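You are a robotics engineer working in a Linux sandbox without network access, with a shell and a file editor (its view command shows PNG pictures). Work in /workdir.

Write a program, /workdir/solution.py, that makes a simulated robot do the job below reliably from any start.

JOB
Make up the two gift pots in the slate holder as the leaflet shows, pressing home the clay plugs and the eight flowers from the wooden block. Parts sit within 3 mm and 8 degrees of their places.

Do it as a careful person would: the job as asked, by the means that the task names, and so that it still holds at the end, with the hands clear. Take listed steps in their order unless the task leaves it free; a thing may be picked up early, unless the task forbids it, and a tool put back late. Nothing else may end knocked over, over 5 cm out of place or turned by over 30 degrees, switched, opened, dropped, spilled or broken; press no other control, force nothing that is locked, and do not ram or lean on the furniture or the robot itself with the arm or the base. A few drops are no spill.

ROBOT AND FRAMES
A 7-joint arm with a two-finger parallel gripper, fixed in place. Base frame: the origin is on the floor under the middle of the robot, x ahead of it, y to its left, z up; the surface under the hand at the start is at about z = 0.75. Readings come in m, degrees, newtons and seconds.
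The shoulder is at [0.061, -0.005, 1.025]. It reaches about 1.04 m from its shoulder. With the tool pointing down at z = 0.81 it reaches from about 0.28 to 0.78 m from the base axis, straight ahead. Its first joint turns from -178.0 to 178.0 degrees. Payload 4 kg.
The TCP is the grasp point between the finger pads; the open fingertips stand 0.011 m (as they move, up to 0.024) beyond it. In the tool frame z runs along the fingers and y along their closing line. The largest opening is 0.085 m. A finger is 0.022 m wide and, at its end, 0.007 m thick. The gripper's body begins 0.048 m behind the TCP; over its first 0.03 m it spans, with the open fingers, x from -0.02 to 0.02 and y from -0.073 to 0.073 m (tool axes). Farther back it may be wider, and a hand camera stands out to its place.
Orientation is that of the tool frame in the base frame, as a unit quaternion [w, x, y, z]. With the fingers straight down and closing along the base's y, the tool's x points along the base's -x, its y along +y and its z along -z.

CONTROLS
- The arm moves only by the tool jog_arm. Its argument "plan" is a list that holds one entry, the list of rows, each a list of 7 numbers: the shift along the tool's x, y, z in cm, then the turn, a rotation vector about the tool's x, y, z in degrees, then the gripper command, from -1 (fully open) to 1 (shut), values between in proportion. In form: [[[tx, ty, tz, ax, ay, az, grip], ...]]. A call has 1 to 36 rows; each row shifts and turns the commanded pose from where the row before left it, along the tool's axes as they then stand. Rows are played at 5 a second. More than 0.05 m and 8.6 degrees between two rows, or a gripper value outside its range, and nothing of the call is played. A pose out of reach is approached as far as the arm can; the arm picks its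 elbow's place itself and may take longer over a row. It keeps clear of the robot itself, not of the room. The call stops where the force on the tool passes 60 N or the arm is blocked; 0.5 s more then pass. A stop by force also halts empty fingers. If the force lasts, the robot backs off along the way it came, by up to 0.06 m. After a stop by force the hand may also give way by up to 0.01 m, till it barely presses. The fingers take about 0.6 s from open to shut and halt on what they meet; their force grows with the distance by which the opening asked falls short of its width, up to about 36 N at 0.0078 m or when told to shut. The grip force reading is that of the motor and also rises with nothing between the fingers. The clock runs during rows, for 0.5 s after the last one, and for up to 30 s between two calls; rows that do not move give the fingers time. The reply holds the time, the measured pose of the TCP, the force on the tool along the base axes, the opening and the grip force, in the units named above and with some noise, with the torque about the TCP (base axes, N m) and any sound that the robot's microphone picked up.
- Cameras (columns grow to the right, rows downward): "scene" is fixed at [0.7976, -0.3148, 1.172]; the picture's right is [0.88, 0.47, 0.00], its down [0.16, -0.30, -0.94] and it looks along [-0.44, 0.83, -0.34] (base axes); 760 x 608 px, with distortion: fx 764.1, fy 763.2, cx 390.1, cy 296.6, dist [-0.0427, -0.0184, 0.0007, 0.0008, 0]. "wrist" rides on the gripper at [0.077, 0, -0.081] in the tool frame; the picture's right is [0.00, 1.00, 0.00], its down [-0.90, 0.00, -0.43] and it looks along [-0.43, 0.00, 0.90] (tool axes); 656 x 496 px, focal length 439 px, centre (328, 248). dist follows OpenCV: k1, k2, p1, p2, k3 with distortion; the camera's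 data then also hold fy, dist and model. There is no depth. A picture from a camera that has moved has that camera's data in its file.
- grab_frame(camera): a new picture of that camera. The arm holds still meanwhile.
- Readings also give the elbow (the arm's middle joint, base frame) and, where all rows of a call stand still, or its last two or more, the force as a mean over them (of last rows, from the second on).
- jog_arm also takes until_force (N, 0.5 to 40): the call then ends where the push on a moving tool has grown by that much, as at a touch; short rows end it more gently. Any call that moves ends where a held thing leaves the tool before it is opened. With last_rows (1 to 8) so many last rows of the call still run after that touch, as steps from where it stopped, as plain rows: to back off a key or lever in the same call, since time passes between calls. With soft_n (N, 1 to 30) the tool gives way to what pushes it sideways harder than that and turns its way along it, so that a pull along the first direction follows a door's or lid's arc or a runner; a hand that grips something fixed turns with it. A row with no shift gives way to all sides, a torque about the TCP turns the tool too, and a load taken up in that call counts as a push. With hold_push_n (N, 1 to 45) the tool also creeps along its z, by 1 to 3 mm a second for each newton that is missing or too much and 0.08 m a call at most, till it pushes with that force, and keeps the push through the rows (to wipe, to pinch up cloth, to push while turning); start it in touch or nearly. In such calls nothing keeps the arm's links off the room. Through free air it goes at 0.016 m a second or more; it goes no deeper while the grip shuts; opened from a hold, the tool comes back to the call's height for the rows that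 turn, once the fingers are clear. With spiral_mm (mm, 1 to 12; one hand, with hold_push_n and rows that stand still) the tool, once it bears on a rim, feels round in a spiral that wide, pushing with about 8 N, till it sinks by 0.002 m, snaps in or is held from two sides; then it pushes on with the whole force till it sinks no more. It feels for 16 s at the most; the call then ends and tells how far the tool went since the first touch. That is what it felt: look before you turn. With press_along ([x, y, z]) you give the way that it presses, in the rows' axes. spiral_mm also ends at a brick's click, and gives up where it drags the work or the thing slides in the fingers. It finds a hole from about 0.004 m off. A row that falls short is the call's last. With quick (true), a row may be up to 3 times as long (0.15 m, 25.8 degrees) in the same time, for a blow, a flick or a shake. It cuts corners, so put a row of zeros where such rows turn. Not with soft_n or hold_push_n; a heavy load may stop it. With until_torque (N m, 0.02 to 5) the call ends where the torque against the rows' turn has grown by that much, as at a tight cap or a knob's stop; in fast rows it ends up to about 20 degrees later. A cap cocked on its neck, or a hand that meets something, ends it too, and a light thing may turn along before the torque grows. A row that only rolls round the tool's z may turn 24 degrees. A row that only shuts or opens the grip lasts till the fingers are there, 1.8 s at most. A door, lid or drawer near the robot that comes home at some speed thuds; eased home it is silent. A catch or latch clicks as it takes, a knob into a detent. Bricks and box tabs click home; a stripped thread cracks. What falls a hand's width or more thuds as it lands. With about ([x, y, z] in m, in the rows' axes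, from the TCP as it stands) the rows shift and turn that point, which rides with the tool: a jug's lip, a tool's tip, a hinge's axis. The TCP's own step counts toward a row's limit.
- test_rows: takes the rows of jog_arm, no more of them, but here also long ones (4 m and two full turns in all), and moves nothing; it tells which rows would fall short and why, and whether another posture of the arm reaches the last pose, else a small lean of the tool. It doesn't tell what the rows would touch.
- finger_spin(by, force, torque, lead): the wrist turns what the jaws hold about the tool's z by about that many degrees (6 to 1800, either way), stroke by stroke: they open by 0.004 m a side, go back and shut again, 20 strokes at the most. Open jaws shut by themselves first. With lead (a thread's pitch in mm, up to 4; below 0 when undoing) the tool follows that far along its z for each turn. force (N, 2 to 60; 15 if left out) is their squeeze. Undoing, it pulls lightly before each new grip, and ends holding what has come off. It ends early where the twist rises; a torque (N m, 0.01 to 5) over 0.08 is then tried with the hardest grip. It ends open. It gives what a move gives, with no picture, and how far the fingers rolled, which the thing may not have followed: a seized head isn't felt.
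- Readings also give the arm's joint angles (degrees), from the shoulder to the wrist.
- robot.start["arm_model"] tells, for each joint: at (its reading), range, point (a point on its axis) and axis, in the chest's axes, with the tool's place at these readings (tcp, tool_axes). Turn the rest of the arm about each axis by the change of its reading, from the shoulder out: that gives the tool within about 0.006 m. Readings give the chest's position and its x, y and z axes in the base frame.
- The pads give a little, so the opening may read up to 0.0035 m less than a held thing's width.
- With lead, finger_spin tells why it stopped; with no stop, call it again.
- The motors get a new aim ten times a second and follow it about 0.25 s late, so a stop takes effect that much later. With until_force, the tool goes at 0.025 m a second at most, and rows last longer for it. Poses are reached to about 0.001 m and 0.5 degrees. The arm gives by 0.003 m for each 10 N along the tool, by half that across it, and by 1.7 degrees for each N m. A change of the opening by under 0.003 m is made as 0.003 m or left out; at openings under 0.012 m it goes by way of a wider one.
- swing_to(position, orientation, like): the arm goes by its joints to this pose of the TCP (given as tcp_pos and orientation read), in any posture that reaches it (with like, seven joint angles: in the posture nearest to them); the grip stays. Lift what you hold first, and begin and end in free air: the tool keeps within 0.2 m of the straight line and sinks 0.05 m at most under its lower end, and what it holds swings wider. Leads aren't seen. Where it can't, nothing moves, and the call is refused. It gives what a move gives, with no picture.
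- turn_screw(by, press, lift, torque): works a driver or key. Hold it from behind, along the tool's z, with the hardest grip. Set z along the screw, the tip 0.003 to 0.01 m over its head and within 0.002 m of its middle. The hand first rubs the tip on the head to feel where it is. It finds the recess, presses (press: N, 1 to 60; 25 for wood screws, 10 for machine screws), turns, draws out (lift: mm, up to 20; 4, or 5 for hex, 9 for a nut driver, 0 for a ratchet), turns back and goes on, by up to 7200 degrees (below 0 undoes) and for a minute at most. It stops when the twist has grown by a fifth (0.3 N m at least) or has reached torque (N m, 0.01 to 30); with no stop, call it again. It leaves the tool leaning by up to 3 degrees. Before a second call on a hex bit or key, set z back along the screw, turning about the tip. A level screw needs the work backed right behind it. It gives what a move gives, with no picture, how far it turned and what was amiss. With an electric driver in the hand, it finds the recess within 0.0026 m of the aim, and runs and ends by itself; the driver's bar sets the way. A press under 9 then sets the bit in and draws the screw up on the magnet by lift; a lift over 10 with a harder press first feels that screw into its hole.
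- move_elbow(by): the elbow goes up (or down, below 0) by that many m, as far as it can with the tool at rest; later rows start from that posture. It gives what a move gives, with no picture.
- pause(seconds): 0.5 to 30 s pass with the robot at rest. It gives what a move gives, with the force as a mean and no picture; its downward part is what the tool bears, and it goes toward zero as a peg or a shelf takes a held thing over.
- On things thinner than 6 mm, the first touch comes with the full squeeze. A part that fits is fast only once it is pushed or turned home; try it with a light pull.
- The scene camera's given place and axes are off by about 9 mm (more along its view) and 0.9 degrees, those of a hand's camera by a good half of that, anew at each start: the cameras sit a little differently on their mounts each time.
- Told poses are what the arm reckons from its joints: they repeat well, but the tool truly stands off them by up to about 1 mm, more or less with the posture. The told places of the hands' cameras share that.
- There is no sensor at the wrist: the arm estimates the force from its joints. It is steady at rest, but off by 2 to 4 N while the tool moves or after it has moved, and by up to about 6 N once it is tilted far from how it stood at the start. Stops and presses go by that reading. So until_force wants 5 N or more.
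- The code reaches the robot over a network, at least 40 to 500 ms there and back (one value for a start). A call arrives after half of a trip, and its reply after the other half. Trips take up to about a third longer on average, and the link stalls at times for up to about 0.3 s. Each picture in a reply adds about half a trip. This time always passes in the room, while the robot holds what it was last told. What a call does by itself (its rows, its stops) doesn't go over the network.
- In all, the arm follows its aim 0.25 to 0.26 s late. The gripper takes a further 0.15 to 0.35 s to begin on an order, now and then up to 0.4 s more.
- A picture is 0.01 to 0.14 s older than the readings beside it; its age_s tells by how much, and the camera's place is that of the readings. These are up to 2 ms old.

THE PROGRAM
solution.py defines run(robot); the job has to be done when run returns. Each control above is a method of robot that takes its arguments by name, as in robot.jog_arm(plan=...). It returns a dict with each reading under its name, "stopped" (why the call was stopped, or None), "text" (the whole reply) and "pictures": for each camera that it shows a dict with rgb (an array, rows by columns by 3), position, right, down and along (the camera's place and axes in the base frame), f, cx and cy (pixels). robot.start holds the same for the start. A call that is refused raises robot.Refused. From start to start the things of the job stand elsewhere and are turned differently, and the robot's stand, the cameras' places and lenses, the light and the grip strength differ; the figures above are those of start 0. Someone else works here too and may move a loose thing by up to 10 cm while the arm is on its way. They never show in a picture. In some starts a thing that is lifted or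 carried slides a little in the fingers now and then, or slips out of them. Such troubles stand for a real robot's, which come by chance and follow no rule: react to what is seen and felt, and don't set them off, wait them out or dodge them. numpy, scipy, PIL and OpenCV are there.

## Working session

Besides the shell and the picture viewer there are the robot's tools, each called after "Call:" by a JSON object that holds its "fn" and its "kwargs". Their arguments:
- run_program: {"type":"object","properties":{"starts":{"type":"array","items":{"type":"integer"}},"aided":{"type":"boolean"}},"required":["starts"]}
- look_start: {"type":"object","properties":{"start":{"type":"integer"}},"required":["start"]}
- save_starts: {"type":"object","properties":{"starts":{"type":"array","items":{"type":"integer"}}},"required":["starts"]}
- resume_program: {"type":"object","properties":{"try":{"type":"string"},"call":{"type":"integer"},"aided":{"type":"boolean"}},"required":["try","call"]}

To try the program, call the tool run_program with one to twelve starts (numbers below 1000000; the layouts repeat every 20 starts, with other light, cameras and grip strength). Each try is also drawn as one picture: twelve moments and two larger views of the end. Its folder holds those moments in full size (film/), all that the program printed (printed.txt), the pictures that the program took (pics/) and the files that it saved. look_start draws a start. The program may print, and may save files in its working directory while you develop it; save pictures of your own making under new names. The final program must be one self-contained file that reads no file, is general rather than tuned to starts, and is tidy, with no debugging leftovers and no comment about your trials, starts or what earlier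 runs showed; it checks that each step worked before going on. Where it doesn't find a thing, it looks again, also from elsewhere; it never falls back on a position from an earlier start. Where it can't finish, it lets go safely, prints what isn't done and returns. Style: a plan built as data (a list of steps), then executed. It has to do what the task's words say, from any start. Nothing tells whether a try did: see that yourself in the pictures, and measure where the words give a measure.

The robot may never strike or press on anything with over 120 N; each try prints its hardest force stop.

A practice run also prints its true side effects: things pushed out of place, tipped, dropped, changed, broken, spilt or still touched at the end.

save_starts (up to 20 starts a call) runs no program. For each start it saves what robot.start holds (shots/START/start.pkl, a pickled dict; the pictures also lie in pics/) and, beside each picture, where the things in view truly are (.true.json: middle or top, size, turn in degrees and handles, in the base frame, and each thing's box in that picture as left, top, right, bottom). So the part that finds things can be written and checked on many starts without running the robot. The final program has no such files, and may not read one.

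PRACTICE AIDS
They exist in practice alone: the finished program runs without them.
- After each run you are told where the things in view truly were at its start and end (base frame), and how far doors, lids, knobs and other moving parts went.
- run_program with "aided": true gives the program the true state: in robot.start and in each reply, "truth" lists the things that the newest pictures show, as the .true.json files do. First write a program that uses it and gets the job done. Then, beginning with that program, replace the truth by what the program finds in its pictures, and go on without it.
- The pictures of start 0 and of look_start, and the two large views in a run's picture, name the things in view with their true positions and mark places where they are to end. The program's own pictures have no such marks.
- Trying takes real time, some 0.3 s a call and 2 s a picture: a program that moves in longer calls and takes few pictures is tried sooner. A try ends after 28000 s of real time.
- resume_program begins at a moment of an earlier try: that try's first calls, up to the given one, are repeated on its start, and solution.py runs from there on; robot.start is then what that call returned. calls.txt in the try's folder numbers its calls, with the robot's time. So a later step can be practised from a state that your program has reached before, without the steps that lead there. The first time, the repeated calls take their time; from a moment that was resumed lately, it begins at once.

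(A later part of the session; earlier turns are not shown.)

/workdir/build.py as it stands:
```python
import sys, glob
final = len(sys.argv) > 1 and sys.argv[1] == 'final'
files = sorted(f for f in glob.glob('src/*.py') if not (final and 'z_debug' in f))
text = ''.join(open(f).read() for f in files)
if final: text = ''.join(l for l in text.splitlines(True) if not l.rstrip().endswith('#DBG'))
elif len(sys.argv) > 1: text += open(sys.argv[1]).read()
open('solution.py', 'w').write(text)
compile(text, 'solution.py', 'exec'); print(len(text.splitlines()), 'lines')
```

Call:
{"fn": "run_program", "kwargs": {"starts": [163,164,165,166,167,168,169,170,171,172], "aided": true}}

```text
start 163: the program ran to its end; ended at 742 s after 347 calls; force stops 0; side effects: none; picture: runs/069_start163/film.png
truly, at the start (base frame, m): slate pot holder middle [0.365, 0.491, 0.774], turned 106.0 degrees; white gift pot middle [0.162, 0.523, 0.786], turned 64.0 degrees; blue gift pot middle [0.222, 0.702, 0.786], turned 40.0 degrees; green clay plug middle [0.242, 0.806, 0.788], turned -52.0 degrees; wired bunny tail middle [0.493, 0.292, 0.801], turned -44.0 degrees; wired bunny tail middle [0.571, 0.287, 0.801], turned -44.0 degrees; wired bunny tail middle [0.562, 0.364, 0.801], turned -44.0 degrees; wired cotton boll middle [0.638, 0.359, 0.815], turned -44.0 degrees; brown clay plug middle [0.27, 0.612, 0.788], turned -46.0 degrees; wired statice sprig middle [0.537, 0.251, 0.798], turned -44.0 degrees; wired statice sprig middle [0.527, 0.328, 0.798], turned -44.0 degrees; wired statice sprig middle [0.605, 0.323, 0.798], turned -44.0 degrees; wired straw flower middle [0.595, 0.401, 0.814], turned -44.0 degrees
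truly, at the end (base frame, m): slate pot holder middle [0.365, 0.491, 0.774], turned 106.0 degrees; white gift pot middle [0.379, 0.441, 0.796], turned 49.0 degrees; blue gift pot middle [0.35, 0.542, 0.796], turned 24.0 degrees; green clay plug middle [0.379, 0.441, 0.802], turned -137.0 degrees; wired bunny tail middle [0.375, 0.427, 0.854], turned 2.0 degrees; wired bunny tail middle [0.369, 0.452, 0.854], turned -13.0 degrees; wired bunny tail middle [0.394, 0.445, 0.854], turned -105.0 degrees; wired cotton boll middle [0.379, 0.441, 0.869], turned 2.0 degrees; brown clay plug middle [0.35, 0.542, 0.802], turned -15.0 degrees; wired statice sprig middle [0.339, 0.552, 0.851], turned 37.0 degrees; wired statice sprig middle [0.365, 0.546, 0.851], turned -100.0 degrees; wired statice sprig middle [0.346, 0.527, 0.851], turned -28.0 degrees; wired straw flower middle [0.35, 0.542, 0.868], turned -29.0 degrees; grey project board middle [0.385, 0.498, 0.754], turned -44.0 degrees; flower block middle [0.566, 0.326, 0.771], turned -44.0 degrees; gift pot pair leaflet middle [0.611, 0.682, 0.883], turned -45.0 degrees
white pot into the left socket: something is in the way to the white pot
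Both gift pots are made up.

start 164: the program ran to its end; ended at 601 s after 337 calls; force stops 0; side effects: none; picture: runs/069_start164/film.png
truly, at the start (base frame, m): slate pot holder middle [0.393, 0.325, 0.774], turned -129.0 degrees; white gift pot middle [0.136, 0.543, 0.786], turned -163.0 degrees; blue gift pot middle [0.216, 0.345, 0.786], turned -116.0 degrees; green clay plug middle [0.24, 0.605, 0.788], turned -126.0 degrees; wired bunny tail middle [0.454, 0.171, 0.801], turned -44.0 degrees; wired bunny tail middle [0.532, 0.166, 0.801], turned -44.0 degrees; wired bunny tail middle [0.523, 0.243, 0.801], turned -44.0 degrees; wired cotton boll middle [0.6, 0.238, 0.815], turned -44.0 degrees; brown clay plug middle [0.038, 0.446, 0.788], turned -129.0 degrees; wired statice sprig middle [0.498, 0.13, 0.798], turned -44.0 degrees; wired statice sprig middle [0.489, 0.207, 0.798], turned -44.0 degrees; wired statice sprig middle [0.567, 0.202, 0.798], turned -44.0 degrees; wired straw flower middle [0.557, 0.279, 0.814], turned -44.0 degrees; flower block middle [0.527, 0.205, 0.771], turned -44.0 degrees
truly, at the end (base frame, m): slate pot holder middle [0.393, 0.325, 0.774], turned -129.0 degrees; white gift pot middle [0.425, 0.366, 0.796], turned 157.0 degrees; blue gift pot middle [0.361, 0.285, 0.796], turned -140.0 degrees; green clay plug middle [0.425, 0.366, 0.802], turned -129.0 degrees; wired bunny tail middle [0.439, 0.371, 0.854], turned -97.0 degrees; wired bunny tail middle [0.423, 0.351, 0.854], turned -25.0 degrees; wired bunny tail middle [0.413, 0.375, 0.854], turned 39.0 degrees; wired cotton boll middle [0.425, 0.366, 0.869], turned -30.0 degrees; brown clay plug middle [0.361, 0.285, 0.802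], turned -130.0 degrees; wired statice sprig middle [0.349, 0.294, 0.851], turned 46.0 degrees; wired statice sprig middle [0.375, 0.29, 0.851], turned -112.0 degrees; wired statice sprig middle [0.358, 0.27, 0.851], turned -29.0 degrees; wired straw flower middle [0.361, 0.285, 0.868], turned -36.0 degrees; grey project board middle [0.346, 0.377, 0.754], turned -44.0 degrees; flower block middle [0.527, 0.205, 0.771], turned -44.0 degrees; gift pot pair leaflet middle [0.606, 0.54, 0.883], turned -45.0 degrees
green plug into the white pot: the fingers did not get the green plug
Both gift pots are made up.

start 165: the program ran to its end; ended at 709 s after 380 calls; force stops 0; side effects: none; picture: runs/069_start165/film.png
truly, at the start (base frame, m): slate pot holder middle [0.419, 0.043, 0.774], turned -82.0 degrees; white gift pot middle [0.456, 0.404, 0.776], turned 180.0 degrees; blue gift pot middle [0.309, 0.287, 0.786], turned -60.0 degrees; green clay plug middle [0.613, 0.154, 0.788], turned 151.0 degrees; wired bunny tail middle [0.393, -0.202, 0.801], turned -90.0 degrees; wired bunny tail middle [0.443, -0.262, 0.801], turned -90.0 degrees; wired bunny tail middle [0.493, -0.203, 0.801], turned -90.0 degrees; wired cotton boll middle [0.542, -0.262, 0.815], turned -90.0 degrees; brown clay plug middle [0.365, 0.412, 0.772], turned -108.0 degrees; wired statice sprig middle [0.393, -0.262, 0.798], turned -90.0 degrees; wired statice sprig middle [0.443, -0.202, 0.798], turned -90.0 degrees; wired statice sprig middle [0.493, -0.262, 0.798], turned -90.0 degrees; wired straw flower middle [0.542, -0.202, 0.814], turned -90.0 degrees; flower block middle [0.468, -0.232, 0.771], turned -90.0 degrees; grey project board middle [0.469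, 0.018, 0.754], turned -90.0 degrees; gift pot pair leaflet middle [0.765, 0.0, 0.883], turned -90.0 degrees
truly, at the end (base frame, m): slate pot holder middle [0.419, 0.043, 0.774], turned -82.0 degrees; white gift pot middle [0.411, 0.095, 0.796], turned 139.0 degrees; blue gift pot middle [0.426, -0.007, 0.796], turned -115.0 degrees; green clay plug middle [0.411, 0.095, 0.802], turned 159.0 degrees; wired bunny tail middle [0.417, 0.109, 0.854], turned -156.0 degrees; wired bunny tail middle [0.42, 0.083, 0.854], turned -90.0 degrees; wired bunny tail middle [0.396, 0.093, 0.854], turned -104.0 degrees; wired cotton boll middle [0.411, 0.095, 0.869], turned -5.0 degrees; brown clay plug middle [0.426, -0.007, 0.802], turned 159.0 degrees; wired statice sprig middle [0.411, -0.01, 0.851], turned -39.0 degrees; wired statice sprig middle [0.431, 0.007, 0.851], turned -174.0 degrees; wired statice sprig middle [0.435, -0.019, 0.851], turned -49.0 degrees; wired straw flower middle [0.426, -0.007, 0.868], turned -49.0 degrees; grey project board middle [0.469, 0.018, 0.754], turned -90.0 degrees; flower block middle [0.468, -0.232, 0.771], turned -90.0 degrees; gift pot pair leaflet middle [0.765, 0.0, 0.883], turned -90.0 degrees
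Both gift pots are made up.

start 166: the program ran to its end; ended at 566 s after 332 calls; force stops 0; side effects: none; picture: runs/069_start166/film.png
truly, at the start (base frame, m): slate pot holder middle [0.411, 0.435, 0.774], turned -59.0 degrees; white gift pot middle [0.239, 0.365, 0.786], turned 133.0 degrees; blue gift pot middle [0.226, 0.745, 0.786], turned 81.0 degrees; green clay plug middle [0.128, 0.542, 0.788], turned 12.0 degrees; wired bunny tail middle [0.462, 0.236, 0.801], turned -42.0 degrees; wired bunny tail middle [0.54, 0.233, 0.801], turned -42.0 degrees; wired bunny tail middle [0.529, 0.31, 0.801], turned -42.0 degrees; wired cotton boll middle [0.606, 0.306, 0.815], turned -42.0 degrees; brown clay plug middle [0.348, 0.605, 0.788], turned -138.0 degrees; wired statice sprig middle [0.507, 0.196, 0.798], turned -42.0 degrees; wired statice sprig middle [0.496, 0.273, 0.798], turned -42.0 degrees; wired statice sprig middle [0.573, 0.27, 0.798], turned -42.0 degrees; wired straw flower middle [0.562, 0.346, 0.814], turned -42.0 degrees; flower block middle [0.534, 0.271, 0.771], turned -42.0 degrees; grey project board middle [0.349, 0.439, 0.754], turned -42.0 degrees
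truly, at the end (base frame, m): slate pot holder middle [0.411, 0.435, 0.774], turned -59.0 degrees; white gift pot middle [0.385, 0.481, 0.796], turned 134.0 degrees; blue gift pot middle [0.438, 0.39, 0.796], turned 52.0 degrees; green clay plug middle [0.385, 0.481, 0.802], turned -58.0 degrees; wired bunny tail middle [0.398, 0.474, 0.854], turned -99.0 degrees; wired bunny tail middle [0.372, 0.473, 0.854], turned -10.0 degrees; wired bunny tail middle [0.384, 0.496, 0.854], turned -10.0 degrees; wired cotton boll middle [0.385, 0.481, 0.869], turned -26.0 degrees; brown clay plug middle [0.438, 0.39, 0.802], turned -178.0 degrees; wired statice sprig middle [0.437, 0.405, 0.851], turned -10.0 degrees; wired statice sprig middle [0.451, 0.383, 0.851], turned 64.0 degrees; wired statice sprig middle [0.425, 0.382, 0.851], turned -12.0 degrees; wired straw flower middle [0.438, 0.39, 0.868], turned -41.0 degrees; grey project board middle [0.349, 0.439, 0.754], turned -42.0 degrees; flower block middle [0.534, 0.271, 0.771], turned -42.0 degrees; gift pot pair leaflet middle [0.576, 0.647, 0.883], turned -45.0 degrees
Both gift pots are made up.

start 167: the program ran to its end; ended at 575 s after 324 calls; force stops 0; side effects: none; picture: runs/069_start167/film.png
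truly, at the start (base frame, m): slate pot holder middle [0.573, 0.009, 0.774], turned -109.0 degrees; white gift pot middle [0.385, 0.079, 0.786], turned -131.0 degrees; blue gift pot middle [0.304, 0.219, 0.786], turned 112.0 degrees; green clay plug middle [0.345, 0.329, 0.788], turned -60.0 degrees; wired bunny tail middle [0.39, -0.231, 0.801], turned -90.0 degrees; wired bunny tail middle [0.44, -0.291, 0.801], turned -90.0 degrees; wired bunny tail middle [0.49, -0.231, 0.801], turned -90.0 degrees; wired cotton boll middle [0.539, -0.29, 0.815], turned -90.0 degrees; brown clay plug middle [0.563, 0.285, 0.788], turned 45.0 degrees; wired statice sprig middle [0.39, -0.291, 0.798], turned -90.0 degrees; wired statice sprig middle [0.44, -0.231, 0.798], turned -90.0 degrees; wired statice sprig middle [0.49, -0.29, 0.798], turned -90.0 degrees; wired straw flower middle [0.539, -0.23, 0.814], turned -90.0 degrees; grey project board middle [0.465, -0.01, 0.754], turned -90.0 degrees; flower block middle [0.465, -0.26, 0.771], turned -90.0 degrees; gift pot pair leaflet middle [0.765, -0.05, 0.883], turned -90.0 degrees
truly, at the end (base frame, m): slate pot holder middle [0.573, 0.009, 0.774], turned -109.0 degrees; white gift pot middle [0.59, 0.058, 0.796], turned -134.0 degrees; blue gift pot middle [0.557, -0.041, 0.796], turned 79.0 degrees; green clay plug middle [0.59, 0.058, 0.802], turned -109.0 degrees; wired bunny tail middle [0.601, 0.068, 0.854], turned -4.0 degrees; wired bunny tail middle [0.592, 0.043, 0.854], turned -57.0 degrees; wired bunny tail middle [0.575, 0.063, 0.854], turned -111.0 degrees; wired cotton boll middle [0.59, 0.058, 0.869], turned -59.0 degrees; brown clay plug middle [0.557, -0.041, 0.802], turned 12.0 degrees; wired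 statice sprig middle [0.542, -0.036, 0.851], turned -71.0 degrees; wired statice sprig middle [0.568, -0.031, 0.851], turned 22.0 degrees; wired statice sprig middle [0.56, -0.056, 0.851], turned -68.0 degrees; wired straw flower middle [0.557, -0.041, 0.868], turned -66.0 degrees; grey project board middle [0.465, -0.01, 0.754], turned -90.0 degrees; gift pot pair leaflet middle [0.765, -0.05, 0.883], turned -90.0 degrees; flower block middle [0.465, -0.26, 0.771], turned -90.0 degrees
Both gift pots are made up.

start 168: the program ran to its end; ended at 681 s after 327 calls; force stops 0; side effects: none; picture: runs/069_start168/film.png
truly, at the start (base frame, m): slate pot holder middle [0.448, 0.384, 0.774], turned -35.0 degrees; white gift pot middle [0.446, 0.564, 0.786], turned -28.0 degrees; blue gift pot middle [0.242, 0.373, 0.786], turned -72.0 degrees; green clay plug middle [0.262, 0.517, 0.788], turned 156.0 degrees; wired bunny tail middle [0.51, 0.184, 0.801], turned -45.0 degrees; wired bunny tail middle [0.587, 0.177, 0.801], turned -45.0 degrees; wired bunny tail middle [0.58, 0.255, 0.801], turned -45.0 degrees; wired cotton boll middle [0.657, 0.247, 0.815], turned -45.0 degrees; brown clay plug middle [0.086, 0.559, 0.788], turned 136.0 degrees; wired statice sprig middle [0.552, 0.142, 0.798], turned -45.0 degrees; wired statice sprig middle [0.544, 0.219, 0.798], turned -45.0 degrees; wired statice sprig middle [0.623, 0.212, 0.798], turned -45.0 degrees; wired straw flower middle [0.614, 0.289, 0.814], turned -45.0 degrees; grey project board middle [0.407, 0.393, 0.754], turned -45.0 degrees
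truly, at the end (base frame, m): slate pot holder middle [0.447, 0.384, 0.774], turned -35.0 degrees; white gift pot middle [0.404, 0.415, 0.796], turned -30.0 degrees; blue gift pot middle [0.49, 0.354, 0.796], turned -91.0 degrees; green clay plug middle [0.404, 0.415, 0.802], turned 85.0 degrees; wired bunny tail middle [0.419, 0.414, 0.854], turned 106.0 degrees; wired bunny tail middle [0.396, 0.403, 0.854], turned -33.0 degrees; wired bunny tail middle [0.398, 0.429, 0.854], turned 24.0 degrees; wired cotton boll middle [0.404, 0.415, 0.869], turned -4.0 degrees; brown clay plug middle [0.49, 0.354, 0.802], turned 85.0 degrees; wired statice sprig middle [0.483, 0.367, 0.851], turned 22.0 degrees; wired statice sprig middle [0.505, 0.352, 0.851], turned -78.0 degrees; wired statice sprig middle [0.481, 0.341, 0.851], turned -49.0 degrees; wired straw flower middle [0.49, 0.354, 0.868], turned -32.0 degrees; grey project board middle [0.406, 0.393, 0.754], turned -45.0 degrees; flower block middle [0.583, 0.216, 0.771], turned -45.0 degrees; gift pot pair leaflet middle [0.647, 0.576, 0.883], turned -45.0 degrees
Both gift pots are made up.

start 169: the program ran to its end; ended at 606 s after 336 calls; force stops 0; side effects: none; picture: runs/069_start169/film.png
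truly, at the start (base frame, m): slate pot holder middle [0.255, 0.55, 0.774], turned -45.0 degrees; white gift pot middle [0.026, 0.618, 0.786], turned -4.0 degrees; blue gift pot middle [0.187, 0.738, 0.786], turned 38.0 degrees; green clay plug middle [0.109, 0.498, 0.788], turned -42.0 degrees; wired bunny tail middle [0.329, 0.313, 0.801], turned -45.0 degrees; wired bunny tail middle [0.407, 0.306, 0.801], turned -45.0 degrees; wired bunny tail middle [0.4, 0.383, 0.801], turned -45.0 degrees; wired cotton boll middle [0.477, 0.375, 0.815], turned -45.0 degrees; brown clay plug middle [0.214, 0.445, 0.788], turned 65.0 degrees; wired statice sprig middle [0.371, 0.27, 0.798], turned -45.0 degrees; wired statice sprig middle [0.364, 0.348, 0.798], turned -45.0 degrees; wired statice sprig middle [0.442, 0.341, 0.798], turned -45.0 degrees; wired straw flower middle [0.433, 0.419, 0.814], turned -45.0 degrees; flower block middle [0.403, 0.345, 0.771], turned -45.0 degrees
truly, at the end (base frame, m): slate pot holder middle [0.255, 0.55, 0.774], turned -45.0 degrees; white gift pot middle [0.219, 0.587, 0.796], turned -19.0 degrees; blue gift pot middle [0.292, 0.513, 0.796], turned 26.0 degrees; green clay plug middle [0.219, 0.587, 0.802], turned -45.0 degrees; wired bunny tail middle [0.233, 0.583, 0.854], turned -106.0 degrees; wired bunny tail middle [0.208, 0.576, 0.854], turned -15.0 degrees; wired bunny tail middle [0.215, 0.601, 0.854], turned -7.0 degrees; wired cotton boll middle [0.219, 0.587, 0.869], turned -68.0 degrees; brown clay plug middle [0.292, 0.513, 0.802], turned 74.0 degrees; wired statice sprig middle [0.288, 0.528, 0.851], turned 5.0 degrees; wired statice sprig middle [0.306, 0.509, 0.851], turned 74.0 degrees; wired statice sprig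 middle [0.281, 0.503, 0.851], turned -7.0 degrees; wired straw flower middle [0.292, 0.513, 0.868], turned -35.0 degrees; grey project board middle [0.226, 0.522, 0.754], turned -45.0 degrees; gift pot pair leaflet middle [0.47, 0.682, 0.883], turned -45.0 degrees; flower block middle [0.403, 0.345, 0.771], turned -45.0 degrees
Both gift pots are made up.

start 170: the program ran to its end; ended at 640 s after 351 calls; force stops 0; side effects: none; picture: runs/069_start170/film.png
truly, at the start (base frame, m): slate pot holder middle [0.236, 0.545, 0.774], turned 40.0 degrees; white gift pot middle [0.008, 0.685, 0.786], turned -174.0 degrees; blue gift pot middle [0.404, 0.653, 0.786], turned 7.0 degrees; green clay plug middle [0.31, 0.439, 0.788], turned 112.0 degrees; wired bunny tail middle [0.431, 0.341, 0.801], turned -41.0 degrees; wired bunny tail middle [0.509, 0.339, 0.801], turned -41.0 degrees; wired bunny tail middle [0.497, 0.416, 0.801], turned -41.0 degrees; wired cotton boll middle [0.574, 0.413, 0.815], turned -41.0 degrees; brown clay plug middle [0.413, 0.432, 0.788], turned 127.0 degrees; wired statice sprig middle [0.476, 0.301, 0.798], turned -41.0 degrees; wired statice sprig middle [0.463, 0.379, 0.798], turned -41.0 degrees; wired statice sprig middle [0.542, 0.376, 0.798], turned -41.0 degrees; wired straw flower middle [0.529, 0.453, 0.814], turned -41.0 degrees; grey project board middle [0.315, 0.543, 0.754], turned -41.0 degrees
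truly, at the end (base frame, m): slate pot holder middle [0.236, 0.546, 0.774], turned 40.0 degrees; white gift pot middle [0.196, 0.512, 0.796], turned 168.0 degrees; blue gift pot middle [0.276, 0.579, 0.796], turned 18.0 degrees; green clay plug middle [0.196, 0.512, 0.802], turned 163.0 degrees; wired bunny tail middle [0.2, 0.526, 0.854], turned -88.0 degrees; wired bunny tail middle [0.206, 0.501, 0.854], turned -15.0 degrees; wired bunny tail middle [0.181, 0.509, 0.854], turned 78.0 degrees; wired cotton boll middle [0.196, 0.512, 0.869], turned -13.0 degrees; brown clay plug middle [0.276, 0.579, 0.802], turned 161.0 degrees; wired statice sprig middle [0.261, 0.576, 0.851], turned -89.0 degrees; wired statice sprig middle [0.281, 0.593, 0.851], turned 75.0 degrees; wired statice sprig middle [0.286, 0.568, 0.851], turned 1.0 degrees; wired straw flower middle [0.276, 0.579, 0.868], turned -15.0 degrees; grey project board middle [0.315, 0.543, 0.754], turned -41.0 degrees; flower block middle [0.502, 0.377, 0.771], turned -41.0 degrees; gift pot pair leaflet middle [0.541, 0.753, 0.883], turned -45.0 degrees
green plug into the white pot: the fingers did not get the green plug
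Both gift pots are made up.

start 171: the program ran to its end; ended at 609 s after 329 calls; force stops 0; side effects: none; picture: runs/069_start171/film.png
truly, at the start (base frame, m): slate pot holder middle [0.405, 0.437, 0.774], turned 90.0 degrees; white gift pot middle [0.246, 0.306, 0.786], turned 150.0 degrees; blue gift pot middle [0.188, 0.694, 0.786], turned -86.0 degrees; green clay plug middle [0.087, 0.655, 0.788], turned 14.0 degrees; wired bunny tail middle [0.429, 0.195, 0.801], turned -45.0 degrees; wired bunny tail middle [0.507, 0.188, 0.801], turned -45.0 degrees; wired bunny tail middle [0.5, 0.266, 0.801], turned -45.0 degrees; wired cotton boll middle [0.576, 0.259, 0.815], turned -45.0 degrees; brown clay plug middle [-0.004, 0.511, 0.788], turned 30.0 degrees; wired statice sprig middle [0.472, 0.153, 0.798], turned -45.0 degrees; wired statice sprig middle [0.464, 0.231, 0.798], turned -45.0 degrees; wired statice sprig middle [0.542, 0.224, 0.798], turned -45.0 degrees; wired straw flower middle [0.533, 0.301, 0.814], turned -45.0 degrees; flower block middle [0.503, 0.227, 0.771], turned -45.0 degrees
truly, at the end (base frame, m): slate pot holder middle [0.405, 0.438, 0.774], turned 90.0 degrees; white gift pot middle [0.405, 0.386, 0.796], turned 134.0 degrees; blue gift pot middle [0.404, 0.49, 0.796], turned -116.0 degrees; green clay plug middle [0.405, 0.386, 0.802], turned -29.0 degrees; wired bunny tail middle [0.42, 0.386, 0.854], turned 109.0 degrees; wired bunny tail middle [0.397, 0.373, 0.854], turned -15.0 degrees; wired bunny tail middle [0.397, 0.399, 0.854], turned 17.0 degrees; wired cotton boll middle [0.405, 0.386, 0.869], turned -13.0 degrees; brown clay plug middle [0.404, 0.49, 0.802], turned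 -29.0 degrees; wired statice sprig middle [0.397, 0.503, 0.851], turned 20.0 degrees; wired statice sprig middle [0.419, 0.49, 0.851], turned -109.0 degrees; wired statice sprig middle [0.397, 0.477, 0.851], turned -11.0 degrees; wired straw flower middle [0.404, 0.49, 0.868], turned -13.0 degrees; grey project board middle [0.325, 0.403, 0.754], turned -45.0 degrees; gift pot pair leaflet middle [0.576, 0.576, 0.883], turned -45.0 degrees; flower block middle [0.503, 0.227, 0.771], turned -45.0 degrees
Both gift pots are made up.

start 172: the program ran to its end; ended at 766 s after 402 calls; force stops 0; side effects: none; picture: runs/069_start172/film.png
truly, at the start (base frame, m): slate pot holder middle [0.37, 0.398, 0.774], turned -34.0 degrees; white gift pot middle [0.03, 0.657, 0.776], turned -154.0 degrees; blue gift pot middle [0.277, 0.703, 0.786], turned -94.0 degrees; green clay plug middle [0.125, 0.387, 0.788], turned -130.0 degrees; wired bunny tail middle [0.445, 0.195, 0.801], turned -45.0 degrees; wired bunny tail middle [0.523, 0.189, 0.801], turned -45.0 degrees; wired bunny tail middle [0.515, 0.266, 0.801], turned -45.0 degrees; wired cotton boll middle [0.592, 0.259, 0.815], turned -45.0 degrees; brown clay plug middle [0.176, 0.543, 0.788], turned -82.0 degrees; wired statice sprig middle [0.487, 0.153, 0.798], turned -45.0 degrees; wired statice sprig middle [0.48, 0.231, 0.798], turned -45.0 degrees; wired statice sprig middle [0.558, 0.224, 0.798], turned -45.0 degrees; wired straw flower middle [0.549, 0.301, 0.814], turned -45.0 degrees; flower block middle [0.518, 0.228, 0.771], turned -45.0 degrees
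truly, at the end (base frame, m): slate pot holder middle [0.37, 0.398, 0.774], turned -34.0 degrees; white gift pot middle [0.328, 0.427, 0.796], turned 69.0 degrees; blue gift pot middle [0.413, 0.369, 0.796], turned -129.0 degrees; green clay plug middle [0.328, 0.427, 0.802], turned -152.0 degrees; wired bunny tail middle [0.343, 0.427, 0.854], turned 107.0 degrees; wired bunny tail middle [0.32, 0.415, 0.854], turned -4.0 degrees; wired bunny tail middle [0.321, 0.441, 0.854], turned 19.0 degrees; wired cotton boll middle [0.328, 0.427, 0.869], turned 1.0 degrees; brown clay plug middle [0.413, 0.369, 0.802], turned -154.0 degrees; wired statice sprig middle [0.406, 0.383, 0.851], turned 19.0 degrees; wired statice sprig middle [0.428, 0.368, 0.851], turned -49.0 degrees; wired statice sprig middle [0.404, 0.357, 0.851], turned -27.0 degrees; wired straw flower middle [0.413, 0.369, 0.868], turned -20.0 degrees; grey project board middle [0.34, 0.403, 0.754], turned -45.0 degrees; flower block middle [0.518, 0.228, 0.771], turned -45.0 degrees; gift pot pair leaflet middle [0.566, 0.581, 0.883], turned -45.0 degrees
Both gift pots are made up.
```

```bash
cd /workdir; python3 end_check.py 069; grep -B12 "SETBACK something" runs/069_start163/debug.txt | grep -v direct | cut -c1-170; grep -A30 "SETBACK something" runs/069_start163/debug.txt | grep "fit\|find" | cut -c1-150 | head
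```

```text
069_start163 whi 0.3 | blu 1.2 | gre 0.3 -3° | bro 1.2 -1° | bun 0.3 | bun 0.7 | bun 0.9 | sta 0.9 | sta 1.1 | sta 1.2 | cot 0.3 | str 1.2
069_start164 whi 0.9 | blu 0.8 | gre 0.9 +0° | bro 0.8 -1° | bun 1.1 | bun 0.6 | bun 0.8 | sta 0.4 | sta 0.2 | sta 0.7 | cot 0.9 | str 0.8
069_start165 whi 0.9 | blu 1.5 | gre 0.9 +1° | bro 1.5 +1° | bun 1.1 | bun 1.0 | bun 0.7 | sta 0.7 | sta 1.4 | sta 1.8 | cot 0.9 | str 1.5
069_start166 whi 1.6 | blu 0.5 | gre 1.6 +1° | bro 0.5 +1° | bun 1.3 | bun 1.8 | bun 1.4 | sta 0.7 | sta 0.2 | sta 0.7 | cot 1.6 | str 0.5
069_start167 whi 0.2 | blu 1.2 | gre 0.2 +0° | bro 1.2 +1° | bun 0.7 | bun 0.9 | bun 0.3 | sta 0.7 | sta 1.5 | sta 0.9 | cot 0.2 | str 1.2
069_start168 whi 1.2 | blu 0.4 | gre 1.2 +0° | bro 0.4 +0° | bun 1.5 | bun 1.5 | bun 1.6 | sta 0.9 | sta 1.0 | sta 0.8 | cot 1.2 | str 0.4
069_start169 whi 0.8 | blu 0.3 | gre 0.8 +0° | bro 0.3 -1° | bun 0.4 | bun 0.3 | bun 0.7 | sta 0.4 | sta 0.4 | sta 0.3 | cot 0.8 | str 0.3
069_start170 whi 0.6 | blu 0.5 | gre 0.6 +3° | bro 0.5 +1° | bun 0.2 | bun 1.5 | bun 1.0 | sta 0.5 | sta 0.5 | sta 0.8 | cot 0.6 | str 0.5
069_start171 whi 0.0 | blu 1.0 | gre 0.0 +1° | bro 1.0 +1° | bun 0.0 | bun 0.5 | bun 0.5 | sta 1.0 | sta 0.5 | sta 0.5 | cot 0.0 | str 1.0
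069_start172 whi 1.1 | blu 0.1 | gre 1.1 +2° | bro 0.1 +0° | bun 1.5 | bun 1.5 | bun 0.8 | sta 0.9 | sta 0.1 | sta 0.8 | cot 1.1 | str 0.1
27   jog 96 [525.2 606.2 971.8] F [2.3 0.4 0.1] w 85.1 g 0 J [-35  34  15  71  37]
28 fit slate holder [0.3645 0.4912 0.7726] yaw 105.2 tilt 0.0 score 0.646 err [-0.5 0.2 -1.4] -0.754 0
28 lettering 0.947
28 ===== white pot into the left socket
29   jog 98 [525.2 606.2 971.9] F [2.2 0.3 0.1] w 85.1 g 0 J [-35  34  15  71  37]
29 choose [0.1628 0.5242 0.8096] roll 11.1 lean 0.000115 gap 0.0561 cost 0.189
30   jog 102 [163.1 523.2 879.5] F [1.8 0.4 -0.8] w 85.1 g 0.1 J [-25  82  19  61  -4]
31 fit white pot [0.1618 0.523  0.7854] yaw 0.0 tilt 0.0 score 0.9 err [-0.2 -0 -0.6] -4 0
32   jog 105 [161.7 523.5 861.1] F [1.8 -0.1 -0.8] w 85.1 g 0.1 J [-25  82  20  59  -4]
33   jog 109 [160.5 524.9 820.4] F [0.5 0.8 3.1] w 86.1 g 0.3 J [-24  85  23  53  -6] stopped in row 13: the force on the tool changed by as much as was asked; the comman
33 SETBACK something is in the way to the white pot
37 fit white pot [0.1629 0.5238 0.7853] yaw 0.0 tilt 0.0 score 0.0201 err [-69.1 30.8 -0.7] -4 0
39 find white pot [0.949 0.949 0.37]
41 fit white pot [0.2318 0.4925 0.7858] yaw -0.0 tilt 0.0 score 0.893 err [-0.2 -0.5 -0.2] -4 0
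47 fit white pot [0.3782 0.4408 0.8771] yaw -14.7 tilt 0.3 score 0.693 err [0.2 -0.2 -0.9] -4.72 0
47 fit slate holder [0.365  0.4909 0.7731] yaw 105.6 tilt 0.0 score 0.823 err [0 -0.1 -0.9] -0.438 0
```

```bash
cd /workdir && python3 build.py final && python3 tidy_check.py; wc -l solution.py; diff -rq src old/src11
```

```text
1642 lines
unused local edges {'eye'}
unused local edges {'eye'}
1643 lines
1642 solution.py
```

```bash
cd /workdir && sed -n 1,420p solution.py
```

```text
"""Make up the two gift pots: pots into the holder, plugs into the pots, flowers into the plugs.

Everything is found with the wrist camera, by fitting the edges of simple models to its pictures.
A pose is a 4 x 4 matrix in the base frame; a part's frame has its origin under its foot, z up its axis.
"""
import copy
from contextlib import suppress
from dataclasses import dataclass

import cv2
import numpy as np
from scipy.spatial.distance import cdist
from scipy.spatial.transform import Rotation


class Setback(Exception):
    """A step did not go as it should; it may be tried again."""


# ---------------------------------------------------------------- geometry

UP = np.array([0.0, 0.0, 1.0])
inverse = np.linalg.inv
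norm = np.linalg.norm


def pose(position=(0, 0, 0), rotation=np.eye(3)):
    T = np.eye(4)
    T[:3, :3], T[:3, 3] = rotation, position
    return T


def turn(axis, degrees):
    """Rotation about a vector, or about the axis 'x', 'y' or 'z'."""
    axis = np.eye(3)["xyz".index(axis)] if isinstance(axis, str) else unit(axis)
    return Rotation.from_rotvec(axis * degrees, degrees=True).as_matrix()


def turned(T, pivot, rotation):
    return pose(pivot, rotation) @ pose(-pivot) @ T


def raised(T, height):
    return pose(height * UP) @ T


def at_height(T, z):
    return raised(T, z - T[2, 3])


def apply(T, points):
    return np.asarray(points) @ T[:3, :3].T + T[:3, 3]


def unit(v):
    return v / (norm(v, axis=-1, keepdims=True) + 1e-12)


def wrap(degrees, period=360):
    return (degrees + period / 2) % period - period / 2


def bearing(v):
    return np.degrees(np.arctan2(v[1], v[0]))


def angle(a, b):
    return np.degrees(np.arccos(np.clip(unit(a) @ unit(b), -1, 1)))


def yaw_of(T):
    return bearing(T[:3, 0])


def tilt_of(T):
    return angle(T[:3, 2], UP)


def alike(S, T, distance):
    """Whether two poses are within this distance and about 4 degrees of each other."""
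    return norm(S[:3, 3] - T[:3, 3]) < distance and norm(S[:3, :3] - T[:3, :3]) < 0.1


def aligning(a, b):
    """The least rotation that brings direction a to direction b."""
    return turn(np.cross(a, b), angle(a, b))


def grid(*axes):
    return np.stack(np.meshgrid(*axes, indexing="ij"), axis=-1).reshape(-1, len(axes)).astype(float)


def span(half, step):
    n = int(round(half / step))
    return np.arange(-n, n + 1) * step


def disc(radius, step):
    points = grid(span(radius, step), span(radius, step), [0])
    return points[norm(points, axis=1) <= 1.01 * radius]


# ---------------------------------------------------------------- shapes
# edges(eye) lists the edge points in sight from eye, each as a position and a tangent.

def circle(centre, radius, n):
    a = np.linspace(0, 2 * np.pi, n, endpoint=False)
    ring = np.c_[np.cos(a), np.sin(a), 0 * a]
    return np.c_[np.add(centre, radius * ring), np.cross(UP, ring)]


def line(a, b, n):
    a, b = np.array(a, float), np.array(b, float)
    return np.c_[a + np.outer((np.arange(n) + 0.5) / n, b - a), np.tile(unit(b - a), (n, 1))]


class Lathe:
    """A round body given by its profile (radius, height), with marks on its top."""

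    def __init__(self, profile, rings, sides, marks=()):
        self.profile, self.rings, self.sides, self.marks = np.array(profile), rings, sides, list(marks)
        self.radius, self.height = self.profile.max(axis=0)
        self.body = np.vstack([circle([0, 0, z], r, 16)[:, :3] for r, z in self.profile])
        self.hulls = [self.body]
        solid = np.zeros((700, 400), np.uint8)
        cv2.fillPoly(solid, [np.round(self.profile * 1e4 + [0, 50]).astype(np.int32)], 1)
        self.solid = cv2.erode(solid, np.ones((7, 7))) > 0

    def outline(self, eye):
        parts = [circle([0, 0, self.profile[i, 1]], self.profile[i, 0], n) for i, n in self.rings]
        for i, n in self.sides:
            (r0, z0), (r1, z1) = self.profile[i:i + 2]
            grazing = (r0 + (r1 - r0) / (z1 - z0) * (eye[2] - z0)) / (norm(eye[:2]) + 1e-9)
            for side in (1, -1) if abs(grazing) < 1 else ():
                a = np.arctan2(eye[1], eye[0]) + side * np.arccos(grazing)
                c, s = np.cos(a), np.sin(a)
                parts.append(line([r0 * c, r0 * s, z0], [r1 * c, r1 * s, z1], n))
        E = np.vstack(parts)
        rays = E[:, None, :3] + unit(eye - E[:, :3])[:, None] * np.arange(0.001, 0.07, 0.002)[:, None]
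        r = np.clip(np.hypot(rays[..., 0], rays[..., 1]) * 1e4, 0, 399).astype(int)
        z = np.clip(rays[..., 2] * 1e4 + 50, 0, 699).astype(int)
        return E[~self.solid[z, r].any(axis=1)]

    def edges(self, eye):
        return np.vstack([self.outline(eye)] + (self.marks if eye[2] > self.height + 0.02 else []))

    def resting(self, tilt):
        """Its pose when it rests at this tilt with its middle over the origin."""
        R = turn("y", tilt)
        return pose([-R[0, 2] * self.height / 2, 0, -(self.profile @ [-abs(R[2, 0]), R[2, 2]]).min()], R)


class Slab:
    """A box, with marks on or over its top."""

    def __init__(self, length, width, height, marks=()):
        self.size, self.height, self.marks = np.array([length, width, height]), height, list(marks)
        solid = grid(*[np.linspace(-0.5, 0.5, int(side / 0.006)) for side in (length, width)], (0.3, 0.65, 1))
        self.body = solid[(np.abs(solid[:, :2]) == 0.5).any(axis=1) | (solid[:, 2] == 1)] * self.size

    def edges(self, eye):
        x, y, h = self.size * [0.5, 0.5, 1]
        corners = np.array([[-x, -y, h], [x, -y, h], [x, y, h], [-x, y, h]])
        parts = list(self.marks)
        for a, b in zip(corners, np.roll(corners, -1, axis=0)):
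            n = int(30 * norm(b - a) / (x + y))
            parts.append(line(a, b, n))
            if np.cross(b - a, UP) @ (eye - a) > 0:
                parts.append(line(a - h * UP, b - h * UP, n // 2))
        return np.vstack(parts)

    outline = edges


class Sprig:
    """A thin stem with a round head; head is the height of the head's middle."""

    def __init__(self, height, head, radius):
        self.height, self.head, self.radius = height, head, radius
        ball = unit(grid(*[(-1, 0, 1)] * 3)) * [radius, radius, height - head]
        self.stem = np.outer(np.arange(2 * head - height - 0.013, 0.01, -0.008), UP)  # where it can be pinched
        self.body = np.vstack([ball + head * UP, line([0, 0, 0], head * UP, 8)[:, :3]])
        self.hulls = [1.35 * ball + head * UP, grid((-0.0022, 0.0022), (-0.0022, 0.0022), (0, head))]


class Pads:
    """The finger pads of the open gripper, in the tool frame."""

    height = 0

    def edges(self, eye):
        x, w, tip, root = 0.011, 0.04255, 0.0114, -0.0262
        parts = []
        for s in (1, -1):
            parts += [line([x, s * (w + t), tip - 0.004], [x, s * (w + t), root + 0.001], 24) for t in (0.00133, 0.0064)]
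            parts += [line([x, s * (w + 0.0023), root], [x, s * (w + 0.0054), root], 8),
                      line([x - 0.003, s * w, tip], [0.004 - x, s * w, tip], 16),
                      line([-x, s * w, tip - 0.005], [-x, s * w, root + 0.002], 24)]
        return np.vstack(parts)


class Mouths:
    """The rims of a plug's holes."""

    height = 0

    def edges(self, eye):
        return np.vstack([circle(hole, 0.0032, 24) for hole in HOLES.values()])


def middle(shape, T):
    """The middle of a shape at pose T; of a flower, the middle of its head."""
    return apply(T, [0, 0, shape.head if isinstance(shape, Sprig) else shape.height / 2])


# ---------------------------------------------------------------- the parts

TABLE_TOP, BOARD_TOP = 0.75, 0.759
SOCKETS = {"left": np.array([-0.052, 0, 0.01]), "right": np.array([0.052, 0, 0.01])}  # their floors, in the holder
HOLES = {name: turn("z", a) @ [r, 0, 0.0567] for name, r, a in (
    ("front", 0.015, -90), ("back right", 0.015, 30), ("back left", 0.015, 150), ("middle", 0, 0))}  # in a plug
RACK = grid((-0.03, 0.03), (-0.075, -0.025, 0.025, 0.075), [0.005])  # where the stems end in the block
PLUG_SEAT = 0.0055  # from a pot's foot to the foot of its plug
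PLANTED_DEPTH = 0.0145

PADS, MOUTHS = Pads(), Mouths()
BOARD = Slab(0.7, 0.34, 0.009)
POT = Lathe([(0, 0), (0.0182, 0), (0.0275, 0.0395), (0.031, 0.0395), (0.0317, 0.0537), (0.0291, 0.0537),
             (0.0255, 0.0395), (0.0165, 0.003), (0, 0.003)],
            rings=[(1, 30), (3, 40), (4, 48), (5, 48)], sides=[(1, 8), (3, 3)])
PLUG = Lathe([(0, 0), (0.015, 0), (0.0244, 0.033), (0.0244, 0.0567), (0, 0.0567)],
             rings=[(1, 24), (3, 60)], sides=[(1, 7), (2, 5)],
             marks=[circle(hole, r, 12) for hole in HOLES.values() for r in (0.0032, 0.0019)])
POTTED = Lathe([(0, 0.034), (0.031, 0.034), (0.0317, 0.0482), (0.0291, 0.0482), (0.0255, 0.035), (0.0244, 0.035),
                (0.0244, 0.0567), (0, 0.0567)],
               rings=[(2, 48), (3, 48), (6, 60)], sides=[], marks=PLUG.marks)  # a plug with the rim of its pot


def holder_shape(filled=()):
    """The holder: an empty socket shows its edge, a filled one the rim of its pot."""
    return Slab(0.21, 0.084, 0.03, [circle(floor + POT.height * UP, POT.radius, 36) if side in filled else
                                    circle(floor + 0.0188 * UP, 0.024, 36) for side, floor in SOCKETS.items()])


@dataclass(eq=False)
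class Part:
    name: str
    shape: object
    colour: tuple  # against the grey board, as logarithms: brightness, red to green, blue to green; leeway of brightness
    width: float = 0  # the opening of the jaws that hold it
    waist: float = 0  # the height at which it is held
    lies_at: float = 0  # the tilt of a pot or plug that lies on its side

    def matches(self, hue):
        leeway = [self.colour[3]] + 2 * [0.22 + 0.25 * np.hypot(*self.colour[1:3])]
        return norm((hue - self.colour[:3]) / leeway, axis=-1) < 1


HOLDER = Part("slate holder", holder_shape(), (-0.55, -0.08, 0.08, 0.5))
BLOCK = Part("flower block", Slab(0.104, 0.2, 0.025, [circle(p + 0.02 * UP, 0.0022, 10) for p in RACK]),
             (-0.33, 0.27, -0.4, 0.9))
WHITE_POT = Part("white pot", POT, (-0.1, -0.01, -0.04, 1.3), 0.063, 0.0466, 72)
BLUE_POT = Part("blue pot", POT, (-1.3, -0.69, 0.61, 1.6), 0.063, 0.0466, 72)
GREEN_PLUG = Part("green plug", PLUG, (-0.87, -0.39, -0.63, 1.2), 0.049, 0.05, 74)
BROWN_PLUG = Part("brown plug", PLUG, (-0.8, 0.32, -0.38, 0.9), 0.049, 0.05, 74)
BUNNY_TAIL = Part("bunny tail", Sprig(0.073, 0.0615, 0.007), (-0.68, 0.57, -0.06, 1.2), 0.0133, 0.0615)
STATICE = Part("statice sprig", Sprig(0.068, 0.06, 0.008), (-0.63, 0.35, 0.69, 1.2), 0.0152, 0.06)
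STRAW_FLOWER = Part("straw flower", Sprig(0.101, 0.09, 0.011), (-0.29, 0.2, -1.03, 1.2), 0.0203, 0.09)
COTTON_BOLL = Part("cotton boll", Sprig(0.102, 0.091, 0.011), (0.3, 0.0, -0.06, 0.7), 0.0203, 0.091)
STEM_COLOUR, STEM_WIDTH = (-0.8, -0.12, -0.5), 0.003
FLOWERS = {BUNNY_TAIL: 3, STATICE: 3, STRAW_FLOWER: 1, COTTON_BOLL: 1}  # how many of each there are


# ---------------------------------------------------------------- pictures

TOLD_MOUNT = pose([0.077, 0, -0.081], turn("y", -25.59) @ turn("z", 90))  # the wrist camera in the tool frame
STANDING = (0.004, 0.004, 0.002, 0.003, 0.003, 0.1)  # how far a fit may move a pose: x, y, z, and turns about them
LOOSE = (0.004, 0.004, 0.003, 0.08, 0.08, 0.2)


def sample(image, uv):
    flat = np.asarray(uv, np.float32).reshape(-1, 2)
    padded = np.zeros((len(flat) // 1024 * 1024 + 1024, 2), np.float32)
    padded[:len(flat)] = np.clip(flat, -9, 9999)
    values = cv2.remap(image, padded.reshape(-1, 1024, 2), None, cv2.INTER_LINEAR)
    return values.reshape(len(padded), -1)[:len(flat)].reshape(np.shape(uv)[:-1] + image.shape[2:])


def blurred(image, sigma):
    return cv2.GaussianBlur(np.float32(image), (0, 0), sigma)


class View:
    """A picture of the wrist camera, taken with the TCP at this place and the camera on this mount."""

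    def __init__(self, picture, tcp, mount):
        axes = np.column_stack([picture[k] for k in ("right", "down", "along")])
        self.tool = pose(tcp, axes @ TOLD_MOUNT[:3, :3].T)
        self.camera = self.tool @ mount
        self.f, self.centre = picture["f"], np.array([picture["cx"], picture["cy"]]) - 0.5
        self.rgb = np.float32(picture["rgb"])
        self.smooth = blurred(self.rgb, 1.0)
        self.tone = blurred(np.sqrt(self.rgb), 0.7)
        self.clear = np.pad(np.ones(np.array(self.rgb.shape[:2]) - 8, np.uint8), 4)
        self.grains = {}

    def without(self, hulls):
        """The same view, taking no notice of the pixels that each set of points encloses."""
        view = copy.copy(self)
        view.clear, view.grains = self.clear.copy(), {}
        for points in hulls:
            if apply(inverse(self.camera), points)[:, 2].min() > 0.005:
                cv2.fillConvexPoly(view.clear, cv2.convexHull(self.project(points).astype(np.int32)), 0)
        return view

    def project(self, points):
        q = (points - self.camera[:3, 3]) @ self.camera[:3, :3]
        return q[..., :2] / np.maximum(q[..., 2:], 1e-3) * self.f + self.centre

    def ray(self, uv):
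        return self.camera[:3, :3] @ unit(np.r_[uv - self.centre, self.f])

    def shows(self, uv):
        return sample(self.clear, uv) > 0

    def eye(self, T):
        return apply(inverse(T), self.camera[:3, 3])

    def trace(self, edges, T):
        """Edge points of a shape at pose T: their places, their pixels and their normals in the picture."""
        P = apply(T, edges[:, :3])
        uv = self.project(P)
        t = unit(self.project(P + 1e-4 * edges[:, 3:] @ T[:3, :3].T) - uv)
        return P, uv, np.c_[t[:, 1], -t[:, 0]]

    def grain(self, blur):
        """For each pixel the direction of its edge (as a doubled angle), and whether the pixel counts."""
        if blur not in self.grains:
            gx, gy = (cv2.Sobel(self.tone, -1, *d, scale=1 / 8) for d in ((1, 0), (0, 1)))
            xx, yy, xy = (gx * gx).sum(axis=2), (gy * gy).sum(axis=2), (gx * gy).sum(axis=2)
            field = blurred(np.dstack([xx - yy, 2 * xy]) / (xx + yy + 0.03)[..., None], blur)
            self.grains[blur] = np.dstack([field * self.clear[..., None], self.clear])
        return self.grains[blur]

    def roughness(self):
        light = blurred(self.tone.sum(axis=2), 1.2)
        slope = np.hypot(cv2.Sobel(light, -1, 1, 0), cv2.Sobel(light, -1, 0, 1)) / (light + 1)
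        return blurred(np.minimum(slope, 0.1), 4)

    def nearest_edges(self, uv, normals, reach):
        """How many pixels along each normal the next edge lies, and whether there is one."""
        s = np.arange(-reach - 1, reach + 1.01, 0.5)
        cuts = uv[:, None] + s[:, None] * normals[:, None]
        along = normals[:, None, ::-1] * [-1, 1]
        tones = sum(sample(self.tone, cuts + k * along) for k in (-1.5, 0, 1.5)) / 3
        g = norm(tones[:, 2:] - tones[:, :-2], axis=2)
        a, b, c, s = g[:, :-2], g[:, 1:-1], g[:, 2:], s[2:-2]
        merit = np.where((b >= a) & (b >= c) & (b > 0.12), np.minimum(b, 1) * np.exp(-(s / reach) ** 2), 0)
        best = np.arange(len(uv)), merit.argmax(axis=1)
        offset = s[best[1]] + 0.25 * (a - c)[best] / np.minimum((a - 2 * b + c)[best], -1e-6)
        return offset, (merit[best] > 0) & self.shows(uv)


def scores(shape, T, shifts, views, blur, coarse=False, least=0.6):
    """How well the pictures' edges follow the shape's (1 at best), for each shift of pose T.

    The score falls off if less than the share least of the shape is in sight.
    """
    total, count, whole = 0, 0, 0
    for view in views:
        P, uv, n = view.trace(shape.outline(view.eye(T))[::2] if coarse else shape.edges(view.eye(T)), T)
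        weight = 1 / np.exp(-cdist(uv, uv, "sqeuclidean") / 16).sum(axis=1)
        axes = view.camera[:3, :3]
        q = np.float32((P - view.camera[:3, 3]) @ axes) + np.float32(shifts @ axes)[:, None]
        seen = sample(view.grain(blur), q[..., :2] * (view.f / q[..., 2:]) + np.float32(view.centre))
        total += seen[..., 0] @ (weight * (n[:, 0] ** 2 - n[:, 1] ** 2)) + seen[..., 1] @ (weight * 2 * n[:, 0] * n[:, 1])
        count += seen[..., 2] @ weight
        whole = max(whole, weight.sum())
    return total / np.maximum(count, least * whole)


def best_near(shape, T, shifts, spins, views, blur, axis=UP, coarse=False):
    """The best scoring pose among the shifts of T and its spins about the shape's middle."""
    tries = [turned(T, middle(shape, T), turn(axis, spin)) for spin in spins]
    s = np.array([scores(shape, S, shifts, views, blur, coarse) for S in tries])
    i, j = np.unravel_index(s.argmax(), s.shape)
    return pose(shifts[j]) @ tries[i], s.max()


def fit(shape, T, views, slack, reaches=(5, 4, 3, 2, 2), least=0.6):
    """Draw the shape's edges onto those of the pictures. Gives the pose and its score."""
    slack, moved = np.array(slack), np.zeros(6)
    for reach in reaches:
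        J, r = [], []
        for view in views:
            P, uv, n = view.trace(shape.edges(view.eye(T)), T)
            offset, found = view.nearest_edges(uv, n, reach)
            slope = np.stack([((view.project(P + 1e-4 * e) - uv) * n).sum(axis=1) * 1e4 for e in np.eye(3)], axis=1)
            J.append(np.c_[slope, np.cross(P - T[:3, 3], slope)][found] * slack)
            r.append(offset[found])
        J, r, step = np.vstack(J), np.concatenate(r), np.zeros(6)
        for _ in range(8):
            w = 1 / (1 + ((r - J @ step) / max(0.5, reach / 4)) ** 2)
            step = np.linalg.solve(J.T * w @ J + 4 * np.eye(6), J.T @ (w * r) - 4 * moved)
        moved += step
        shift, spin = np.split(step * slack, 2)
        T = pose(T[:3, 3] + shift, Rotation.from_rotvec(spin).as_matrix() @ T[:3, :3])
    return T, scores(shape, T, np.zeros((1, 3)), views, 0.5, least=least)[0]


def true_mount(picture):
    """Where the camera really sits on the hand, from how it sees the open fingers; and the fit's score."""
    view, T = View(picture, (0, 0, 0), TOLD_MOUNT), np.eye(4)
    view.camera = TOLD_MOUNT
    for half, step, blur in ((0.02, 0.001, 3), (0.001, 0.00025, 1)):
        T, _ = best_near(PADS, T, grid(*[span(half, step)] * 3), [0], [view], blur)
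    T, score = fit(PADS, T, [view], [0.01] * 6, (5, 4, 3, 2, 2, 1.5))
    return inverse(T) @ TOLD_MOUNT, score
```

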